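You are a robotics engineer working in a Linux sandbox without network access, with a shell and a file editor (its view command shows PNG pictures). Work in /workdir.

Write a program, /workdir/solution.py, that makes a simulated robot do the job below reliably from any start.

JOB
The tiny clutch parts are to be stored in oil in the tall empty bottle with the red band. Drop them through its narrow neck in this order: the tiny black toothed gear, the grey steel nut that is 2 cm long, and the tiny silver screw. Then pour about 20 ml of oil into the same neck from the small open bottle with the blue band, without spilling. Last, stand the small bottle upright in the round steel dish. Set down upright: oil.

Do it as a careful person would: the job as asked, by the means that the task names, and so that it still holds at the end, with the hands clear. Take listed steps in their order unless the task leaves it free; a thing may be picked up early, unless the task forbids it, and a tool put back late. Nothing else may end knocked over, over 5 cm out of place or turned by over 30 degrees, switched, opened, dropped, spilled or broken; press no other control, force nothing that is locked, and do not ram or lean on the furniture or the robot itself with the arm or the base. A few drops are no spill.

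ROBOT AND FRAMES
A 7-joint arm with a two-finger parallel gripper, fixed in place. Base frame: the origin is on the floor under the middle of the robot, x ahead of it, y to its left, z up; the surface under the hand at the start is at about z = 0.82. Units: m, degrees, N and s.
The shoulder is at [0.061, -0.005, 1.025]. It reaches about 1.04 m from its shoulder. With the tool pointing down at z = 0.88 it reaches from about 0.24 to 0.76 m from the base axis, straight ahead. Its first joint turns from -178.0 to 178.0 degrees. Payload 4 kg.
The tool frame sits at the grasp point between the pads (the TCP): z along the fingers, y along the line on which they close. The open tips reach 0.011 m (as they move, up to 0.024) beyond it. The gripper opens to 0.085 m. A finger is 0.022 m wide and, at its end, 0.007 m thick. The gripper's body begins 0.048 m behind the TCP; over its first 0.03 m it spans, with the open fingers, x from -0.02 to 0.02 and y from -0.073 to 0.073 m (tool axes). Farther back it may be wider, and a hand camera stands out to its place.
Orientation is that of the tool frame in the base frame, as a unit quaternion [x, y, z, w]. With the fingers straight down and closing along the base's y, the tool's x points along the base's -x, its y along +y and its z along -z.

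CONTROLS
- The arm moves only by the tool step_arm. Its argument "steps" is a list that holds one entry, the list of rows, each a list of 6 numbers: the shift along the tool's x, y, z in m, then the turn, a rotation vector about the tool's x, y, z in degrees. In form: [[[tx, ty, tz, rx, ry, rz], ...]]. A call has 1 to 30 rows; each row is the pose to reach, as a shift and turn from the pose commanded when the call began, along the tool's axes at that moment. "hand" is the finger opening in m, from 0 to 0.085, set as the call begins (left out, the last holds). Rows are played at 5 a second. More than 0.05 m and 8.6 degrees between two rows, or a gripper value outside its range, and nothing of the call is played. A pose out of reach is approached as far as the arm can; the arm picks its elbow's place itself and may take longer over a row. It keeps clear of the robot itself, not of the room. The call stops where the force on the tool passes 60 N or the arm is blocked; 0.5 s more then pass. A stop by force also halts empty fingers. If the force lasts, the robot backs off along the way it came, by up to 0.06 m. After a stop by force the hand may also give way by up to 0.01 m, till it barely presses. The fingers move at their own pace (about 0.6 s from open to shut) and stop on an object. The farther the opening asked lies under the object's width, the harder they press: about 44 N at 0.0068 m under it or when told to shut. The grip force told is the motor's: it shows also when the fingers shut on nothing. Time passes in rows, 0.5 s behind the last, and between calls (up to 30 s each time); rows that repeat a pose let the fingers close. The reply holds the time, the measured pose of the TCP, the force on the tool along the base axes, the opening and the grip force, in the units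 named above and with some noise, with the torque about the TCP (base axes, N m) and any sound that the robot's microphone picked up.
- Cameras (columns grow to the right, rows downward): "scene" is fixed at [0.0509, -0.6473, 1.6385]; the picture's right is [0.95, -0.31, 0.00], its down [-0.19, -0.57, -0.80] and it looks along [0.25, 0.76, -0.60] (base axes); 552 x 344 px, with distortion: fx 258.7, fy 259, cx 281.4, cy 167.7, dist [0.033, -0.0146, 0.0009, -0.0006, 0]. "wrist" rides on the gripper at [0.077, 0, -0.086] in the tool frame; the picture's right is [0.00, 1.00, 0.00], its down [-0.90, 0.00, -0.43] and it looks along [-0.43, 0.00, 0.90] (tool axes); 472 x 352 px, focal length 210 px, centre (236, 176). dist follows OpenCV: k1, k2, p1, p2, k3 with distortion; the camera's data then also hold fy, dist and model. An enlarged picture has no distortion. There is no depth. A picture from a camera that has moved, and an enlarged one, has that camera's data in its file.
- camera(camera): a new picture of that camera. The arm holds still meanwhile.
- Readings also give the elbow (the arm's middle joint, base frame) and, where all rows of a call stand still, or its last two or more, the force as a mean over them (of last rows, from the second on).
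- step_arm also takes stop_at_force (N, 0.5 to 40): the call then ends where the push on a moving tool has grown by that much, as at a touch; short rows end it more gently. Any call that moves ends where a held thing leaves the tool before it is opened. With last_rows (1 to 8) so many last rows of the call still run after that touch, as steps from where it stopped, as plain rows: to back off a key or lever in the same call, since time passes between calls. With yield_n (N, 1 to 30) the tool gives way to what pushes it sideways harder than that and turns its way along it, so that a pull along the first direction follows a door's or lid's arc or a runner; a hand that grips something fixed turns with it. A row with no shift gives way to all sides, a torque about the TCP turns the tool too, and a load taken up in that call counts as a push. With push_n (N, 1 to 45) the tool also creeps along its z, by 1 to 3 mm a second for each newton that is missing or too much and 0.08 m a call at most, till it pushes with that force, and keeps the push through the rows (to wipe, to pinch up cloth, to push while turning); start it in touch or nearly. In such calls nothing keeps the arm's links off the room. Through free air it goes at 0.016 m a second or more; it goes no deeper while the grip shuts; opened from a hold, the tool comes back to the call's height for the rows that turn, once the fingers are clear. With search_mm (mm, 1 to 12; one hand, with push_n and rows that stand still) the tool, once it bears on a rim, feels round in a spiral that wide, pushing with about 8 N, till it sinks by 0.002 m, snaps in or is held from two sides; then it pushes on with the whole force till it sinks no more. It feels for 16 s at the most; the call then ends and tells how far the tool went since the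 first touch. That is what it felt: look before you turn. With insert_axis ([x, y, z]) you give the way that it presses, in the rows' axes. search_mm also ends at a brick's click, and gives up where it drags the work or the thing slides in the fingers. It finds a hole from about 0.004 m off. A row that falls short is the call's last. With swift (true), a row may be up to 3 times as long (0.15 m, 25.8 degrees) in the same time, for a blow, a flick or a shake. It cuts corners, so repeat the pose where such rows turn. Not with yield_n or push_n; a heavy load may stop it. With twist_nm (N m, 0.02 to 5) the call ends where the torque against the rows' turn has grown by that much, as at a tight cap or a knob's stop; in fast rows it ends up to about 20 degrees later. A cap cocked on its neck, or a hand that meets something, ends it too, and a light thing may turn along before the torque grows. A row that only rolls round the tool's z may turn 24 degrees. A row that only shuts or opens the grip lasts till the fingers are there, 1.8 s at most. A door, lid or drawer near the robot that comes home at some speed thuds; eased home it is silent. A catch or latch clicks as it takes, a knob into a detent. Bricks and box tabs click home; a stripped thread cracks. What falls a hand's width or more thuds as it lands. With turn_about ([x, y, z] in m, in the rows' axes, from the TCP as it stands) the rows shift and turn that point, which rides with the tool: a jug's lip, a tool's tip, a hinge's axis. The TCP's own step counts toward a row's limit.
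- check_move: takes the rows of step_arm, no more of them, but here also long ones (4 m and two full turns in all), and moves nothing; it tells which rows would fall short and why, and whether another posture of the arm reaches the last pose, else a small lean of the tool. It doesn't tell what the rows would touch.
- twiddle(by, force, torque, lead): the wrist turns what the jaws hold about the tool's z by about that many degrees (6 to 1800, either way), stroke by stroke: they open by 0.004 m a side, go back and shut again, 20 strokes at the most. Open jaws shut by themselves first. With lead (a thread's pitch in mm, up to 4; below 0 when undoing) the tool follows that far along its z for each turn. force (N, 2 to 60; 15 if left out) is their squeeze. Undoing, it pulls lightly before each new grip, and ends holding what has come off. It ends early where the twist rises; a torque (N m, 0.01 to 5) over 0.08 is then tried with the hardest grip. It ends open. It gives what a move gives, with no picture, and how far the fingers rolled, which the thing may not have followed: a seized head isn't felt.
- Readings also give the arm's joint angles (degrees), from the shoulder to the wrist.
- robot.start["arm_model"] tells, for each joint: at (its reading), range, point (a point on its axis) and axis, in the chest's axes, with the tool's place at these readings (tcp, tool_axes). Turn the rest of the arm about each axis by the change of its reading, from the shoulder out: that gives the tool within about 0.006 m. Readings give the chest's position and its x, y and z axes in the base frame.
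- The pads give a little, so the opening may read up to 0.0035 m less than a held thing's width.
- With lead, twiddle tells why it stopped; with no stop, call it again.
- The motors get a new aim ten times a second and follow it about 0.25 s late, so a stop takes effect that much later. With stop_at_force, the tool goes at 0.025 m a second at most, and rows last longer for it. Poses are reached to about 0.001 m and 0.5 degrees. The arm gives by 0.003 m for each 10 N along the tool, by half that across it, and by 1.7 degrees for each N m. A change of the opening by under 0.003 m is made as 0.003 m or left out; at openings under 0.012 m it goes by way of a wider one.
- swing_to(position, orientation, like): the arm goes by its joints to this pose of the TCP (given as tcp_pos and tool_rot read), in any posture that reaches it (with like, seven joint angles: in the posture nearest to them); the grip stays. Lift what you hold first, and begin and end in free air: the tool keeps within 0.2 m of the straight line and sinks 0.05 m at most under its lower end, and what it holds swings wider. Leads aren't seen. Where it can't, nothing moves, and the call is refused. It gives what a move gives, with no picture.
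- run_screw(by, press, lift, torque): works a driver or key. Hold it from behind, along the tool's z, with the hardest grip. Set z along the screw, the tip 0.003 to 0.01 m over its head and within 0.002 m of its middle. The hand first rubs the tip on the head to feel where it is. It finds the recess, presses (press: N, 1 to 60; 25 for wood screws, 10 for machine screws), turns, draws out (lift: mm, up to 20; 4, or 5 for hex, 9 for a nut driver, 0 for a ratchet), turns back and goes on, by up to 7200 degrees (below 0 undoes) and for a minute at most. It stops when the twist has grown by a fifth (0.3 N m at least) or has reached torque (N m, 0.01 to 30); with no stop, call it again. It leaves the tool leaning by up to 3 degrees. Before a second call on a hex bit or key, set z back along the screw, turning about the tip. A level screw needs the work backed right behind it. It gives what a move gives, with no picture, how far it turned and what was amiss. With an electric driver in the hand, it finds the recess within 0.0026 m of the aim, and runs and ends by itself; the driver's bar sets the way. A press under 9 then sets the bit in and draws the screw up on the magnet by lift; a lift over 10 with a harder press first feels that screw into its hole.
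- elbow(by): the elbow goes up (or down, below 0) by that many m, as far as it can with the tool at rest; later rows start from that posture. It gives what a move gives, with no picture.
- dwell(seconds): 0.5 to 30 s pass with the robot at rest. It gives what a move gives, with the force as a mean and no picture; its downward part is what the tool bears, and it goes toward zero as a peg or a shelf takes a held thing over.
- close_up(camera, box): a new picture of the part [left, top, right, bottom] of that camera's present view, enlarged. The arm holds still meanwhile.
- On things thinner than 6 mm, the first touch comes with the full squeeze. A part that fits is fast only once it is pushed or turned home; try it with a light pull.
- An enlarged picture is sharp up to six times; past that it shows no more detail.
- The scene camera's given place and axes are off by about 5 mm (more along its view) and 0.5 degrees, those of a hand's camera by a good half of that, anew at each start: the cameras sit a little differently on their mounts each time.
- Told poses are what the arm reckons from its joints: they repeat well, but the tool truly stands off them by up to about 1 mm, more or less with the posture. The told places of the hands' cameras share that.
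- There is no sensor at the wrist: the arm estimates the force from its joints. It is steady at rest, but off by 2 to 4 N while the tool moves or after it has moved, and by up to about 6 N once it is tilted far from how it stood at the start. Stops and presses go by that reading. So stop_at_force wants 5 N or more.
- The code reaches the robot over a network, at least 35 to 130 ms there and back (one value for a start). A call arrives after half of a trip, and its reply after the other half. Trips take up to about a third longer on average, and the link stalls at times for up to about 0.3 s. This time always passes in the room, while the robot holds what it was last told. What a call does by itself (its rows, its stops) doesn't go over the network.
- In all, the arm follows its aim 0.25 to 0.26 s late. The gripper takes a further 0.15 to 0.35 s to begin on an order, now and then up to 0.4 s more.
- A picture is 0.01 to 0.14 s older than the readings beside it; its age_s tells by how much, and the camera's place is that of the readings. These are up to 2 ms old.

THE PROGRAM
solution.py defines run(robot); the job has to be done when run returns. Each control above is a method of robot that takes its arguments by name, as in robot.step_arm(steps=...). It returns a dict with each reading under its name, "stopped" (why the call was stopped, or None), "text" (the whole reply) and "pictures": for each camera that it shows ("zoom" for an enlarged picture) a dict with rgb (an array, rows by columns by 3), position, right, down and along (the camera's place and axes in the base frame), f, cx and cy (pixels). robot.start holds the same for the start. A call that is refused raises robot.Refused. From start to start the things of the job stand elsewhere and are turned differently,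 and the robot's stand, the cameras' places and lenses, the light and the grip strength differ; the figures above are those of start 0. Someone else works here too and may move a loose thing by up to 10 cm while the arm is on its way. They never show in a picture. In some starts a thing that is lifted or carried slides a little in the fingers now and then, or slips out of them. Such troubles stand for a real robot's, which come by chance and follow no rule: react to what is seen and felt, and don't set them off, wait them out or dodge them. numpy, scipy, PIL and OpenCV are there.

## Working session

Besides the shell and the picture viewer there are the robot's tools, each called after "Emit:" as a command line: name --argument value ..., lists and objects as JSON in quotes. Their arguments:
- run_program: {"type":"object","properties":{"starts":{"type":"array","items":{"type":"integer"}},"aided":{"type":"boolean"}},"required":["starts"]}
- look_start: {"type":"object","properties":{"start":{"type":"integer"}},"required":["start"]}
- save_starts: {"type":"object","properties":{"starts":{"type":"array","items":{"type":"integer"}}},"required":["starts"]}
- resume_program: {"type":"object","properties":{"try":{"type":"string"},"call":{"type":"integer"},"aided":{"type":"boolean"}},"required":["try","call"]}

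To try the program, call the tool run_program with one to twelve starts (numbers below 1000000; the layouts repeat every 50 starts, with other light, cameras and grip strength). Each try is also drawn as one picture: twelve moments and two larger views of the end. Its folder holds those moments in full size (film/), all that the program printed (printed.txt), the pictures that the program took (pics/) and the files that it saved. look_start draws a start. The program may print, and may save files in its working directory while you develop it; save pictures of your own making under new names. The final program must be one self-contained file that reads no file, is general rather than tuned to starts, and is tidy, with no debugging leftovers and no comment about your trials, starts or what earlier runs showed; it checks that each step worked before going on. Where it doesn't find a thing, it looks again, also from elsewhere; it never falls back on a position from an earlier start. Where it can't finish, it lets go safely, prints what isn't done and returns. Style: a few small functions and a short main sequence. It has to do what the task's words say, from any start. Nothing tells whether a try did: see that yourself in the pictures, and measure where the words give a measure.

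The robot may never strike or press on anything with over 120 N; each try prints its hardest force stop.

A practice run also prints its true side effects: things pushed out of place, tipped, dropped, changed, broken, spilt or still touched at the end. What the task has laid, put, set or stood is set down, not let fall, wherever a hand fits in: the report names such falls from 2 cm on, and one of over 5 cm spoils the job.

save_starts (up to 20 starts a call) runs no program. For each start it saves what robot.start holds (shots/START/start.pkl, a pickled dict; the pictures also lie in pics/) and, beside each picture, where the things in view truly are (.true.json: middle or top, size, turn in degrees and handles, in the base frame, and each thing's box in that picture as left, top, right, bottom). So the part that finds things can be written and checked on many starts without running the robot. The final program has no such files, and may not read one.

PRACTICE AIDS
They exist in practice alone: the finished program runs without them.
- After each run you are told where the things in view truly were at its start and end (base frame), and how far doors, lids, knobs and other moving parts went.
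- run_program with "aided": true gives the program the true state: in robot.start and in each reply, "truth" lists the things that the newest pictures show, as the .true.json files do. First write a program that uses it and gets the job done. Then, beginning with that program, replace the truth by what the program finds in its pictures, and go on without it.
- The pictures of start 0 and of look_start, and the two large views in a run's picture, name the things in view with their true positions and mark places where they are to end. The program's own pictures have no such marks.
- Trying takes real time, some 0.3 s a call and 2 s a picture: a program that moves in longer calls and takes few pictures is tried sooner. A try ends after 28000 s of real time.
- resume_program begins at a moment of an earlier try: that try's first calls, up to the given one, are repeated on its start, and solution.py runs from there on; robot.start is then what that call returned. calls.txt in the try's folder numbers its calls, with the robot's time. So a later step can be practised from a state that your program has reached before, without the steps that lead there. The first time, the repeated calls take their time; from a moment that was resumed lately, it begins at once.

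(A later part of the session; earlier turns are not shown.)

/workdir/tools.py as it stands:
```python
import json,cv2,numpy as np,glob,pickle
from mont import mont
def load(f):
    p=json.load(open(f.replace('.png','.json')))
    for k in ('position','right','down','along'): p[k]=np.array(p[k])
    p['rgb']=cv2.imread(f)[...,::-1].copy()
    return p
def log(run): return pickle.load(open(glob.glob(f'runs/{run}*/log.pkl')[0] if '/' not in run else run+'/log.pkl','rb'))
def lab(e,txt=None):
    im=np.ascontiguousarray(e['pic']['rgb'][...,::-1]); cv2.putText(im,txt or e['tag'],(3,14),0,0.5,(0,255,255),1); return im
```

```bash
cd /workdir && sed -n 470,900p solution.py
```

```text
GEAR = Part("gear", (0.007, 0.018), gear_grips)
NUT = Part("nut", (0.008, 0.028), nut_grips)
SCREW = Part("screw", (0.0045, 0.014), screw_grips)


# ---------------------------------------------------------------- finding things

def viewpoint(arm, point, height=0.32):
    """A pose that shows the point from above, or past both bottles while one is carried; None if out of reach."""
    if arm.hold:
        options = [Pose(point - 0.2 * toward(heading), heading, BOTTLE_PITCH).at_height(CARRY_HEIGHT)
                   for heading in bearing(point) + arm.side * np.arange(85, -86, -17)
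                   if apart(point - 0.1 * toward(heading), arm.places[TALL]) > 0.085]
    else:
        options = [bringing(CAMERA_PLACE, np.r_[point[:2], TABLE + height], bearing(point), pitch)
                   for pitch in (90, 80, 70, 60)]
    return next(filter(reachable, options), None)


def search(arm, near, within, spacing, height, guesses):
    """Look over the table outward from `near`, and bring the camera to each place that `guesses` names."""
    tiles = [near + spacing * np.array([i, j, 0]) for i, j in product(range(-8, 9), repeat=2)]
    tiles = [tile for tile in tiles if 0.27 < tile[0] < 0.82 and abs(tile[1]) < 0.62 and apart(tile, near) < within]
    tried = []
    for tile in sorted(tiles, key=lambda tile: apart(tile, near)):
        if viewpoint(arm, tile, height):
            arm.travel(viewpoint(arm, tile, height))
            for guess in guesses(tile):
                guess = np.r_[guess[:2], TABLE]
                if guess[0] > 0.23 and viewpoint(arm, guess) and count_near(guess, tried, 0.008) < 2:
                    tried.append(guess)
                    arm.travel(viewpoint(arm, guess))
                    yield guess


def sight(arm, vessel, near):
    """Look at the vessel and note its place; return the view and its ring's edge, or None if it is not there."""
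    top = near + vessel.top * UP
    for closer in (1, 1.7):
        view = arm.look(top, closer * vessel.zoom)
        for guess in ring_guesses(view, vessel, patch(top, vessel.radius + 0.025), 0.55 if vessel is DISH else 0.3)[:1]:
            centre, edge = (guess, ()) if vessel is DISH else fit_ring(view, vessel, guess)
            if vessel is DISH or len(edge) >= 30 and abs(centre[2] - top[2]) < 0.015:
                arm.places[vessel] = view.points(view.pixels(centre), top) - vessel.top * UP
                return view, edge


def find_vessel(arm, vessel):
    """Look for the vessel where it last stood, then all over the table; return its place."""
    def guesses(tile):
        view = arm.look(tile, 1.8)
        for cue in CUES[vessel]:
            yield from ring_guesses(view, cue, view.plan(cue.top, 0.001), least)[:2]

    near = arm.places.get(vessel, MIDDLE)
    if vessel in arm.places and viewpoint(arm, near):
        arm.travel(viewpoint(arm, near))
        if sight(arm, vessel, near):
            return arm.places[vessel]
    for height, least in ((0.48, 0.55), (0.38, 0.3)):
        for guess in search(arm, near, 1, 0.2, height, guesses):
            if sight(arm, vessel, guess):
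                return arm.places[vessel]
    raise Trouble(f"the {vessel.name} was not found")


def check_neighbours(arm, point):
    """Look again for the vessels that may have been moved into the hand's way at this point."""
    for vessel in (TALL, DISH, OIL):
        if 0 < apart(arm.places[vessel], point) < 0.25:
            find_vessel(arm, vessel)


def find_part(arm, part, near, within, skip):
    """The blob of the part, or None; the places in `skip` have been tried in vain."""
    def guesses(tile):
        points = [blob.point for blob in blobs(arm.look(tile, 2.5), 0.0004, part.lengths)]
        points = [point for point in points if apart(point, arm.places[TALL]) > 0.035 and apart(point, near) < within]
        return sorted(points, key=lambda point: apart(point, near))

    for guess in search(arm, near, within, 0.13, 0.32, guesses):
        for blob in blobs(arm.look(guess, 6), 0.0002, part.lengths):
            if part.grips(blob) and apart(blob.point, guess) < 0.008 and count_near(blob.point, skip, 0.004) < 4:
                return blob


def calibrate(arm):
    """Find how the camera sits on its mount, from the tall bottle's band seen from six sides."""
    place, sightings = find_vessel(arm, TALL), []
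    for turn, back in ((0, 0), (80, 0), (80, 0.07), (0, 0.07), (-80, 0.07), (-80, 0)):
        heading, height = bearing(place) + turn, 0.24 if turn else 0.33
        arm.go(lifted(Pose(place - back * toward(heading), heading, 90), TABLE + height))
        sightings.append(sight(arm, TALL, place))
    sightings = [sighting for sighting in sightings if sighting]
    error, misfit = mount_error(sightings, place)
    if len(sightings) < 5 or misfit > 0.3:
        raise Trouble("the views of the tall bottle do not agree")
    arm.error = error


def survey(arm):
    arm.swing(viewpoint(arm, MIDDLE, 0.48))
    calibrate(arm)
    for vessel in (TALL, OIL, DISH):
        find_vessel(arm, vessel)


# ---------------------------------------------------------------- dropping the parts

# points on the outline of the opened fingers, in the tool frame
FINGERS = np.array([(x * wide, side * (PART_OPENING / 2 + thick), TIP - up)
                    for wide, thick, up in ((0.011, 0.0035, 0), (0.011, 0.007, 0), (0.009, 0.012, 0.0045),
                                            (0.009, 0.017, 0.021))
                    for x in np.linspace(-1, 1, 9) for side in (-1, 1)])


def pinch(arm, grip, lean, shift):
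    """A leaning pose with the grip's point `shift` off the finger tips' middle, that spot, and the pose's cost."""
    outward, spot = bearing(grip.point), np.array([shift, 0, TIP])
    turn = (grip.heading - outward + 180) % 360 - 180
    pose = bringing(spot, grip.point, outward + turn, 90 + lean)
    raised = TABLE - (pose.point + pose.turn.apply(FINGERS))[:, 2].min()
    blocked = sum((toward(pose.heading) @ toward(other.heading)) ** 6
                  for other in arm.blocked if apart(other.point, pose.point) < 0.03)
    cost = grip.cost + 0.15 * abs(shift) + 2 * raised + 1e-5 * abs(turn) + 1e-4 * abs(lean) + 0.004 * blocked
    return pose.shifted((raised + grip.height) * UP), spot, cost


def plan_pinch(arm, part, blob, views):
    """The pose that pinches the part clear of its neighbours, and the part's place in the tool frame."""
    choices = product(part.grips(blob), (0, 3, -3, 7, -7, 14, -14, 21, -21), np.linspace(-0.006, 0.006, 7))
    poses, spots, costs = zip(*(pinch(arm, *choice) for choice in choices))
    fingers = np.array([pose.point + pose.turn.apply(FINGERS) for pose in poses])
    gaps = np.max([clearance(view, fingers) for view in views], axis=0).min(1)
    for k in np.argsort(costs - np.minimum(gaps, 0.003)):
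        path = [poses[k].shifted(up * UP) for up in (0, 0.03, 0.06)]
        if gaps[k] > -0.001 and reachable(*path) and min(room(p, PART_OPENING, arm.places) for p in path) > 0.008:
            return poses[k], spots[k]
    raise Trouble(f"there is no room to take the {part.name}")


def views_of(arm, point):
    """Pictures of a point from above and from both sides."""
    for aside in (0, 0.11, -0.11):
        pose = viewpoint(arm, point + aside * toward(bearing(point) + 90))
        if pose:
            arm.travel(pose)
            yield arm.look(point, 5)


def pick(arm, part, blob):
    """Take the part up; return its place in the tool frame."""
    check_neighbours(arm, blob.point)
    pose, spot = plan_pinch(arm, part, blob, list(views_of(arm, blob.point)))
    arm.grip(PART_OPENING)
    arm.travel(pose.shifted(0.06 * UP))
    arm.go(pose, step=0.003, stop_at_force=7)
    if arm.pose.point[2] > pose.point[2] + 0.002:
        arm.blocked.append(pose)
        raise Trouble(f"the hand met something above the {part.name}")
    arm.grip(0.0)
    if not arm.holding or arm.reply["width"] > 0.012:
        arm.grip(PART_OPENING)
        raise Trouble(f"the {part.name} was not caught")
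    arm.taken_at = pose
    arm.go(pose.shifted(0.035 * UP), step=0.01)
    return spot


def drop(arm, spot):
    """Let the held part fall into the tall bottle's neck, and feel that it does not lie on the rim."""
    def over_neck(height):
        return bringing(spot, arm.places[TALL] + (NECK_TOP + height) * UP, bearing(arm.places[TALL]), 90)

    for _ in range(5):
        arm.travel(over_neck(0.05))
        aim = arm.places[TALL]
        if not sight(arm, TALL, aim):
            find_vessel(arm, TALL)
        elif apart(aim, arm.places[TALL]) < 0.004:
            arm.go(over_neck(0.016), step=0.01)
            arm.go(over_neck(0.004), step=0.003, stop_at_force=6)
            arm.grip(PART_OPENING)
            arm.grip(0.0)
            if not arm.holding:
                return
            spot = spot - [np.copysign(0.0045, spot[0]), 0, 0]
    raise Trouble("the part does not go through the tall bottle's neck")


def store_part(arm, part):
    """Drop the part through the neck; take it up again if it slips out or is then seen lying beside the bottle."""
    near, within, fell_over_neck, in_vain = arm.part_place, 1, False, []
    for _ in range(8):
        blob = find_part(arm, part, near, within, in_vain)
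        if blob is None and fell_over_neck:
            return
        if blob is None:
            raise Trouble(f"the {part.name} was not found")
        arm.part_place = blob.point
        try:
            drop(arm, pick(arm, part, blob))
            near, within, fell_over_neck = arm.places[TALL], 0.14, True
        except Trouble as trouble:
            if arm.holding:
                raise
            in_vain.append(blob.point)
            near, within = np.r_[arm.pose.point[:2], TABLE], 1
            fell_over_neck = isinstance(trouble, Slip) and apart(near, arm.places[TALL]) < 0.012
    raise Trouble(f"the {part.name} could not be brought into the bottle")


# ---------------------------------------------------------------- the oil bottle

class Hold(namedtuple("Hold", "collar pitch")):
    """The oil bottle in the hand: its band's middle in the tool frame, and the pitch at which it is upright."""

    @property
    def turn(self):
        return Rot.from_euler("y", 90 + self.pitch, degrees=True)

    def point(self, height, forward=0.0):
        return self.collar + self.turn.apply([-forward, 0, height - OIL.top])


def is_firm(hold):
    return abs(hold.pitch - BOTTLE_PITCH) < 22 and np.linalg.norm(hold.point(BOTTLE_GRIP_HEIGHT)) < 0.014


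def first_hold():
    hold = Hold(np.zeros(3), BOTTLE_PITCH)
    return hold._replace(collar=-hold.point(BOTTLE_GRIP_HEIGHT))


def shoulder_edge(view, hold):
    """How strong an edge the view has where this hold puts the bottle's shoulder."""
    centre = view.tcp + view.tool.apply(hold.point(0.053))
    spokes = circle(centre, [0.0186, 0.0192], view.tool * hold.turn, np.r_[28:73:4, 108:141:4, 220:253:4, 288:333:4])
    step = np.diff(np.log(view.sample(view.rgb, spokes) + 30), axis=1)
    return np.nan_to_num(np.abs(step).max(-1)).clip(0, 0.2).mean()


def new_hold(view, hold):
    """The hold that the view shows, sought all around the given one; None if the band is not seen."""
    top, turn = view.tcp + view.tool.apply(hold.collar), view.tool * hold.turn
    for lower in (0, 0.01, 0.02, 0.03, 0.04, -0.01):
        for centre in ring_guesses(view, OIL, patch(top - lower * turn.apply(UP), 0.04, turn), 0.2)[:2]:
            seen = hold
            for _ in range(3):
                centre, edge = fit_ring(view, OIL, centre, view.tool * seen.turn)
                holds = [Hold(view.tool.inv().apply(centre - view.tcp), pitch) for pitch in np.arange(0, 85, 0.5)]
                seen = max(holds, key=lambda hold: shoulder_edge(view, hold))
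            if len(edge) > 40:
                return seen


def track(arm):
    """Look how the bottle sits in the hand; return the view, and whether it has slid."""
    top = arm.pose.point + arm.pose.turn.apply(arm.hold.collar)
    view = arm.look(top, 2.5)
    centre, edge = fit_ring(view, OIL, top, view.tool * arm.hold.turn)
    slid = len(edge) <= 40 or np.linalg.norm(centre - top) > 0.0012
    if slid or not arm.firm:
        hold = new_hold(view, arm.hold) or new_hold(arm.look(top, 1.4), arm.hold)
        arm.hold, arm.firm = hold or arm.hold, hold and is_firm(hold)
    if not (arm.firm and arm.holding):
        raise Trouble("the oil bottle does not stay in the hand as it was taken")
    return view, slid


def plan_side(arm, hold, foot, others):
    """The pose from the side that has the held bottle stand at `foot`, well clear of the other vessels."""
    options = []
    for turn in range(-105, 106, 10):
        pose = bringing(hold.point(0), foot, bearing(foot) + turn, hold.pitch)
        poses = [pose, pose.backed(0.03), pose.backed(0.06)]
        if reachable(*poses, *(p.at_height(CARRY_HEIGHT) for p in poses)):
            gap = min(room(p, BOTTLE_OPENING, {vessel: arm.places[vessel] for vessel in others}) for p in poses)
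            options.append((min(gap, 0.03) - 0.0001 * abs(abs(turn) - 55) - 0.001 * (turn * arm.side < 0), gap, pose))
    _, gap, pose = max(options, key=lambda option: option[0], default=(0, 0, None))
    if gap < 0.004:
        raise Trouble("there is no room for the hand beside the oil bottle")
    return pose


def release(arm):
    arm.grip(BOTTLE_OPENING if arm.hold else PART_OPENING)
    arm.hold, arm.firm = None, False
    arm.go(arm.pose.backed(0.06), step=0.012)


def let_go(arm):
    """Put what the fingers hold back where it was taken from, and lift the hand clear."""
    if arm.holding:
        pose = arm.taken_at
        if arm.hold:
            pose = bringing(arm.hold.point(0), arm.places[OIL], pose.heading, arm.hold.pitch)
        if np.linalg.norm(arm.pose.point - arm.taken_at.point) > 0.04:
            arm.travel(pose.shifted(0.04 * UP))
        for height in (0.008, -0.005):
            arm.go(pose.shifted(height * UP), step=0.003, stop_at_force=6)
    if arm.holding or arm.hold:
        release(arm)
    arm.rise()
    arm.swing(viewpoint(arm, MIDDLE, 0.48))


def take_bottle(arm):
    """Take the oil bottle from the side and lift it, unless it is in the hand already."""
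    if arm.hold:
        return
    arm.grip(BOTTLE_OPENING)
    check_neighbours(arm, arm.places[OIL])
    place = find_vessel(arm, OIL)
    pose = plan_side(arm, first_hold(), place, (TALL, DISH))
    arm.travel(pose.backed(0.06).at_height(CARRY_HEIGHT))
    arm.swing(pose.backed(0.06).at_height(CARRY_HEIGHT))
    arm.go(pose.backed(0.06), step=0.03)
    if not sight(arm, OIL, place) or apart(place, arm.places[OIL]) > 0.005:
        raise Trouble("the oil bottle is not where it was")
    arm.taken_at = pose.shifted((arm.places[OIL] - place) / 2)
    arm.go(arm.taken_at, step=0.012)
    arm.grip(0.0)
    arm.hold = first_hold()
    if not 0.033 < arm.reply["width"] < 0.041:
        release(arm)
        raise Trouble("the oil bottle was not caught")
    track(arm)
    arm.go(arm.taken_at.shifted(0.03 * UP), step=0.01)
    track(arm)


def oil_in_neck(arm, view):
    """Whether oil has run up the neck far enough to hide the far side of the blue band."""
    centre = view.tcp + view.tool.apply(arm.hold.collar)
    band = circle(centre, OIL.radius - np.array([0.0008, 0.0013, 0.0018]), view.tool * arm.hold.turn, range(0, 360, 2))
    blue = view.sample(blueness(view.rgb), band).mean(1)
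    return blue[85:96].mean() < 0.15 * np.median(blue)


def tilt_to(arm, heading, *tilts):
    """Tilt the held bottle with its lip over the tall bottle's neck."""
    poses = []
    for tilt in tilts:
        back = np.interp(tilt, [0, 40], [0.04, 0.003])
        height = np.interp(tilt, [0, 40, 60, 90], [0.11, 0.04, 0.015, 0.006])
        lip = arm.places[TALL] + (NECK_TOP + height) * UP - back * toward(heading)
        poses.append(bringing(arm.hold.point(LIP_HEIGHT, LIP_RADIUS), lip, heading, arm.hold.pitch + tilt))
    arm.go(*poses, step=0.02, turn=4)


def dose(arm, heading, tilt):
    """Tilt on until oil shows in the neck, then by as much again as lets the asked amount run out."""
    while arm.last_tilt is None:
        view, slid = track(arm)
        if not slid and oil_in_neck(arm, view):
            arm.last_tilt = tilt + DEGREES_TO_LIP + OIL_ML / ML_PER_DEGREE
        elif tilt > 95:
            raise Trouble("no oil comes")
        tilt += -4 if slid else 1
        tilt_to(arm, heading, tilt)
    for tilt in [*np.arange(tilt + 1, arm.last_tilt), *[arm.last_tilt] * 5, *[arm.last_tilt - 11] * 2]:
        track(arm)
        tilt_to(arm, heading, tilt)
    if oil_in_neck(arm, track(arm)[0]):
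        raise Trouble("too little oil has run out")


def pour_oil(arm):
    take_bottle(arm)
    heading = bearing(find_vessel(arm, TALL)) + 85 * arm.side
    try:
        for tilt in (0, 20, 40, 52, 62):
            track(arm)
            tilt_to(arm, heading, tilt)
            aim = arm.places[TALL]
            if tilt >= 40 and not (sight(arm, TALL, aim) and apart(aim, arm.places[TALL]) < 0.004):
                raise Trouble("the tall bottle is not where it was")
        dose(arm, heading, tilt)
    finally:
        if arm.holding:
            tilt_to(arm, heading, *(tilt for tilt in (60, 40) if tilt < arm.pose.pitch - arm.hold.pitch), 0)


def stand_in_dish(arm):
    take_bottle(arm)
    foot = find_vessel(arm, DISH) + DISH_FLOOR * UP
    arm.travel(plan_side(arm, arm.hold, foot, [TALL]).shifted(0.07 * UP))
    for height in (0.012, -0.01):
        track(arm)
        pose = plan_side(arm, arm.hold, foot, [TALL])
        arm.go(pose.shifted(height * UP), step=0.003, stop_at_force=6)
    if arm.pose.point[2] > pose.point[2] + 0.007:
        raise Trouble("something is under the oil bottle")
    arm.places[OIL] = arm.places[DISH]
    release(arm)
    if apart(find_vessel(arm, OIL), find_vessel(arm, DISH)) > 0.03:
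        raise Trouble("the oil bottle does not stand in the dish")


# ---------------------------------------------------------------- the job

def attempt(arm, step):
    """Run a step until it works; return what went wrong last, or None."""
    problem = None
    for _ in range(4):
        try:
            if problem and not (arm.firm and arm.holding):
                let_go(arm)
            return step(arm)
        except (Trouble, arm.robot.Refused) as trouble:
            problem = trouble
    return problem


def run(robot):
    arm = Arm(robot)
    steps = {"find the bottles and the dish": survey,
             "drop in the gear": lambda arm: store_part(arm, GEAR),
             "drop in the nut": lambda arm: store_part(arm, NUT),
             "drop in the screw": lambda arm: store_part(arm, SCREW),
             "pour the oil": pour_oil,
             "stand the oil bottle in the dish": stand_in_dish}
    for number, step in enumerate(steps.values()):
        problem = attempt(arm, step)
        if problem:
            attempt(arm, let_go)
            print(f"Stopped, as {problem}. Not done: {', '.join(list(steps)[number:])}.")
            return
```

Emit:
run_program --starts '[203,222]' --aided false

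```text
start 203: the program ran to its end; ended at 395 s after 301 calls; force stops 0; side effects: none; picture: runs/033_start203/film.png
truly, at the start (base frame, m): fuel bottle middle [0.473, 0.177, 0.904], turned -148.0 degrees; shock oil bottle middle [0.385, 0.199, 0.864], turned -162.0 degrees; steel parts dish middle [0.612, -0.254, 0.832], turned 69.0 degrees
truly, at the end (base frame, m): fuel bottle middle [0.473, 0.177, 0.904], turned -148.0 degrees; shock oil bottle middle [0.614, -0.253, 0.868], turned 143.0 degrees; steel parts dish middle [0.612, -0.254, 0.832], turned 69.0 degrees; nitro engine middle [0.752, -0.137, 0.865], turned -110.0 degrees; clutch shoe middle [0.717, 0.046, 0.822], turned -51.0 degrees; thrust ring middle [0.742, 0.034, 0.821], turned -90.0 degrees; rear foam wheel middle [0.809, 0.004, 0.85], turned -57.0 degrees; cup washer middle [0.733, 0.051, 0.821], turned -90.0 degrees; bench scale middle [0.83, -0.415, 0.829], turned -90.0 degrees; clutch shoe middle [0.719, 0.072, 0.822], turned -54.0 degrees
truly, parts that move: front left suspension arm turns from 0 (shut) to 4 (open) degrees: -0 at the start, -0 to -0 on the way, -0 at the end; front belt pulley turns from 0 (shut) to 360 (open) degrees: 1.4 at the start, 1.4 to 1.4 on the way, 1.4 at the end; tank lid turns from 0 (shut) to 85 (open) degrees: -0 at the start, -0 to -0 on the way, -0 at the end; front right suspension arm turns from 0 (shut) to 4 (open) degrees: -0 at the start, -0 to -0 on the way, -0 at the end; rear belt pulley turns from 0 (shut) to 360 (open) degrees: 1.9 at the start, 1.9 to 1.9 on the way, 1.9 at the end; bench scale tare button slides from 0 (shut) to 2 (open) mm: -0 at the start, -0 to -0 on the way, -0 at the end; rear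 left suspension arm turns from 0 (shut) to 4 (open) degrees: -0 at the start, -0 to -0 on the way, -0 at the end; front left tie rod turns from -20 (shut) to 20 (open) degrees: 0 at the start, 0 to 0 on the way, 0 at the end

start 222: the program ran to its end; ended at 398 s after 309 calls; force stops 0; side effects: none; picture: runs/033_start222/film.png
truly, at the start (base frame, m): pinion gear middle [0.654, 0.089, 0.824], turned -90.0 degrees; fuel bottle middle [0.519, -0.031, 0.904], turned -173.0 degrees; clutch nut middle [0.669, 0.104, 0.83], turned -80.0 degrees; shock oil bottle middle [0.314, 0.006, 0.864], turned 54.0 degrees; steel parts dish middle [0.564, -0.385, 0.832], turned -48.0 degrees
truly, at the end (base frame, m): fuel bottle middle [0.519, -0.032, 0.904], turned -173.0 degrees; shock oil bottle middle [0.563, -0.382, 0.868], turned 33.0 degrees; steel parts dish middle [0.564, -0.385, 0.832], turned -48.0 degrees; nitro engine middle [0.702, -0.137, 0.865], turned -110.0 degrees; bench scale middle [0.78, -0.415, 0.829], turned -90.0 degrees; shop rag middle [0.662, -0.617, 0.823], its own corners [[0.558, -0.519, 0.823], [0.563, -0.716, 0.823], [0.761, -0.712, 0.824], [0.756, -0.515, 0.823]], 100% lying open
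truly, parts that move: front belt pulley turns from 0 (shut) to 360 (open) degrees: 1.4 at the start, 1.4 to 1.4 on the way, 1.4 at the end; rear belt pulley turns from 0 (shut) to 360 (open) degrees: 1.9 at the start, 1.9 to 1.9 on the way, 1.9 at the end; rear left suspension arm turns from 0 (shut) to 4 (open) degrees: -0 at the start, -0 to -0 on the way, -0 at the end; bench scale tare button slides from 0 (shut) to 2 (open) mm: -0 at the start, -0 to -0 on the way, -0 at the end; front left suspension arm turns from 0 (shut) to 4 (open) degrees: -0 at the start, -0 to -0 on the way, -0 at the end; front left steering knuckle turns from -18 (shut) to 18 (open) degrees: -0 at the start, -0 to -0 on the way, -0 at the end; front left tie rod turns from -20 (shut) to 20 (open) degrees: 0 at the start, 0 to 0 on the way, 0 at the end; front right suspension arm turns from 0 (shut) to 4 (open) degrees: -0 at the start, -0 to -0 on the way, -0 at the end
```

View /workdir/runs/033_start203/film.png

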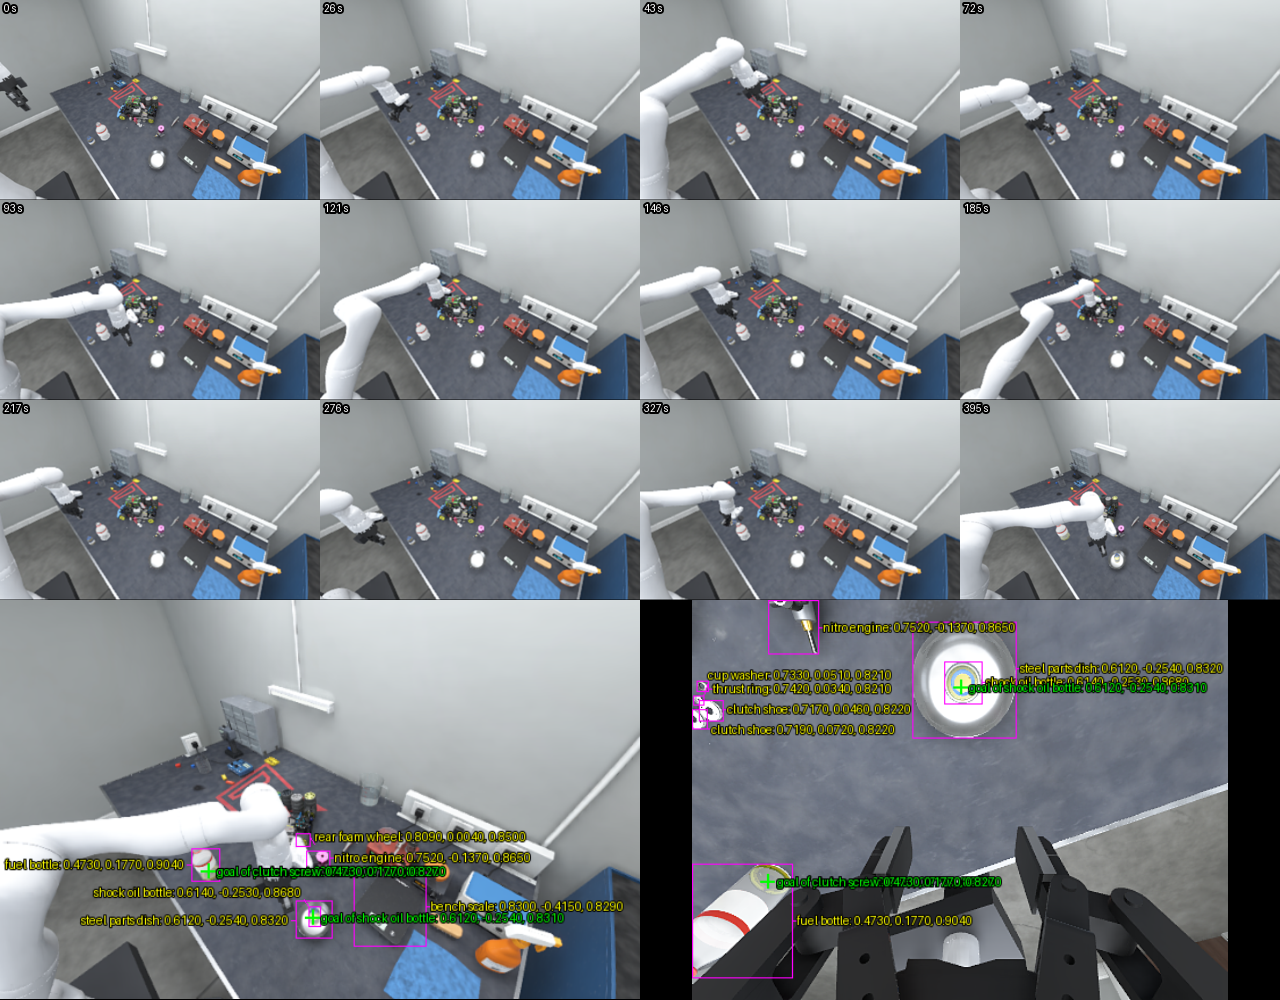

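```bash
cd /workdir && cat runs/033_*/printed.txt; python t_check.py 033; ls runs/033_start203 runs/033_start203/film; cat t_lib.py
```

```text
033_start203 before [(np.float64(34.0), 0.027), (np.float64(42.0), 0.043), (np.float64(41.8), 0.042), (np.float64(42.0), 0.043)] after [(np.float64(22.8), 0.052), (np.float64(22.5), 0.052)] ML 19.0
033_start222 before [(np.float64(24.8), 0.033), (np.float64(43.0), 0.04), (np.float64(43.0), 0.042), (np.float64(43.0), 0.041)] after [(np.float64(43.3), 0.031), (np.float64(23.3), 0.032)] ML 19.6
mean 19.302999999999997 sd 0.29850000000000065
runs/033_start203:
calls.txt
film
film.png
pics
printed.txt
solution.py

runs/033_start203/film:
00_0s.png
01_26s.png
02_43s.png
03_72s.png
04_93s.png
05_121s.png
06_146s.png
07_185s.png
08_217s.png
09_276s.png
10_327s.png
11_395s.png
import glob
exec(''.join(open(f).read() for f in sorted(glob.glob('src/*.py'))))
def say(*a): pass
true_tilt=miss=nearest=inhand=say
from tools import *
from tools import log as getlog
np.set_printoptions(precision=4,suppress=True,linewidth=200)
def V(e): return View(e['pic'],e['p'],e['error'])
def T(e,n='shock oil bottle'):
    t=[t for t in e['truth'] if t['name']==n]; return t[0] if t else None
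POURS=['015_start7','015_start26','016_start26','016_start19']
```

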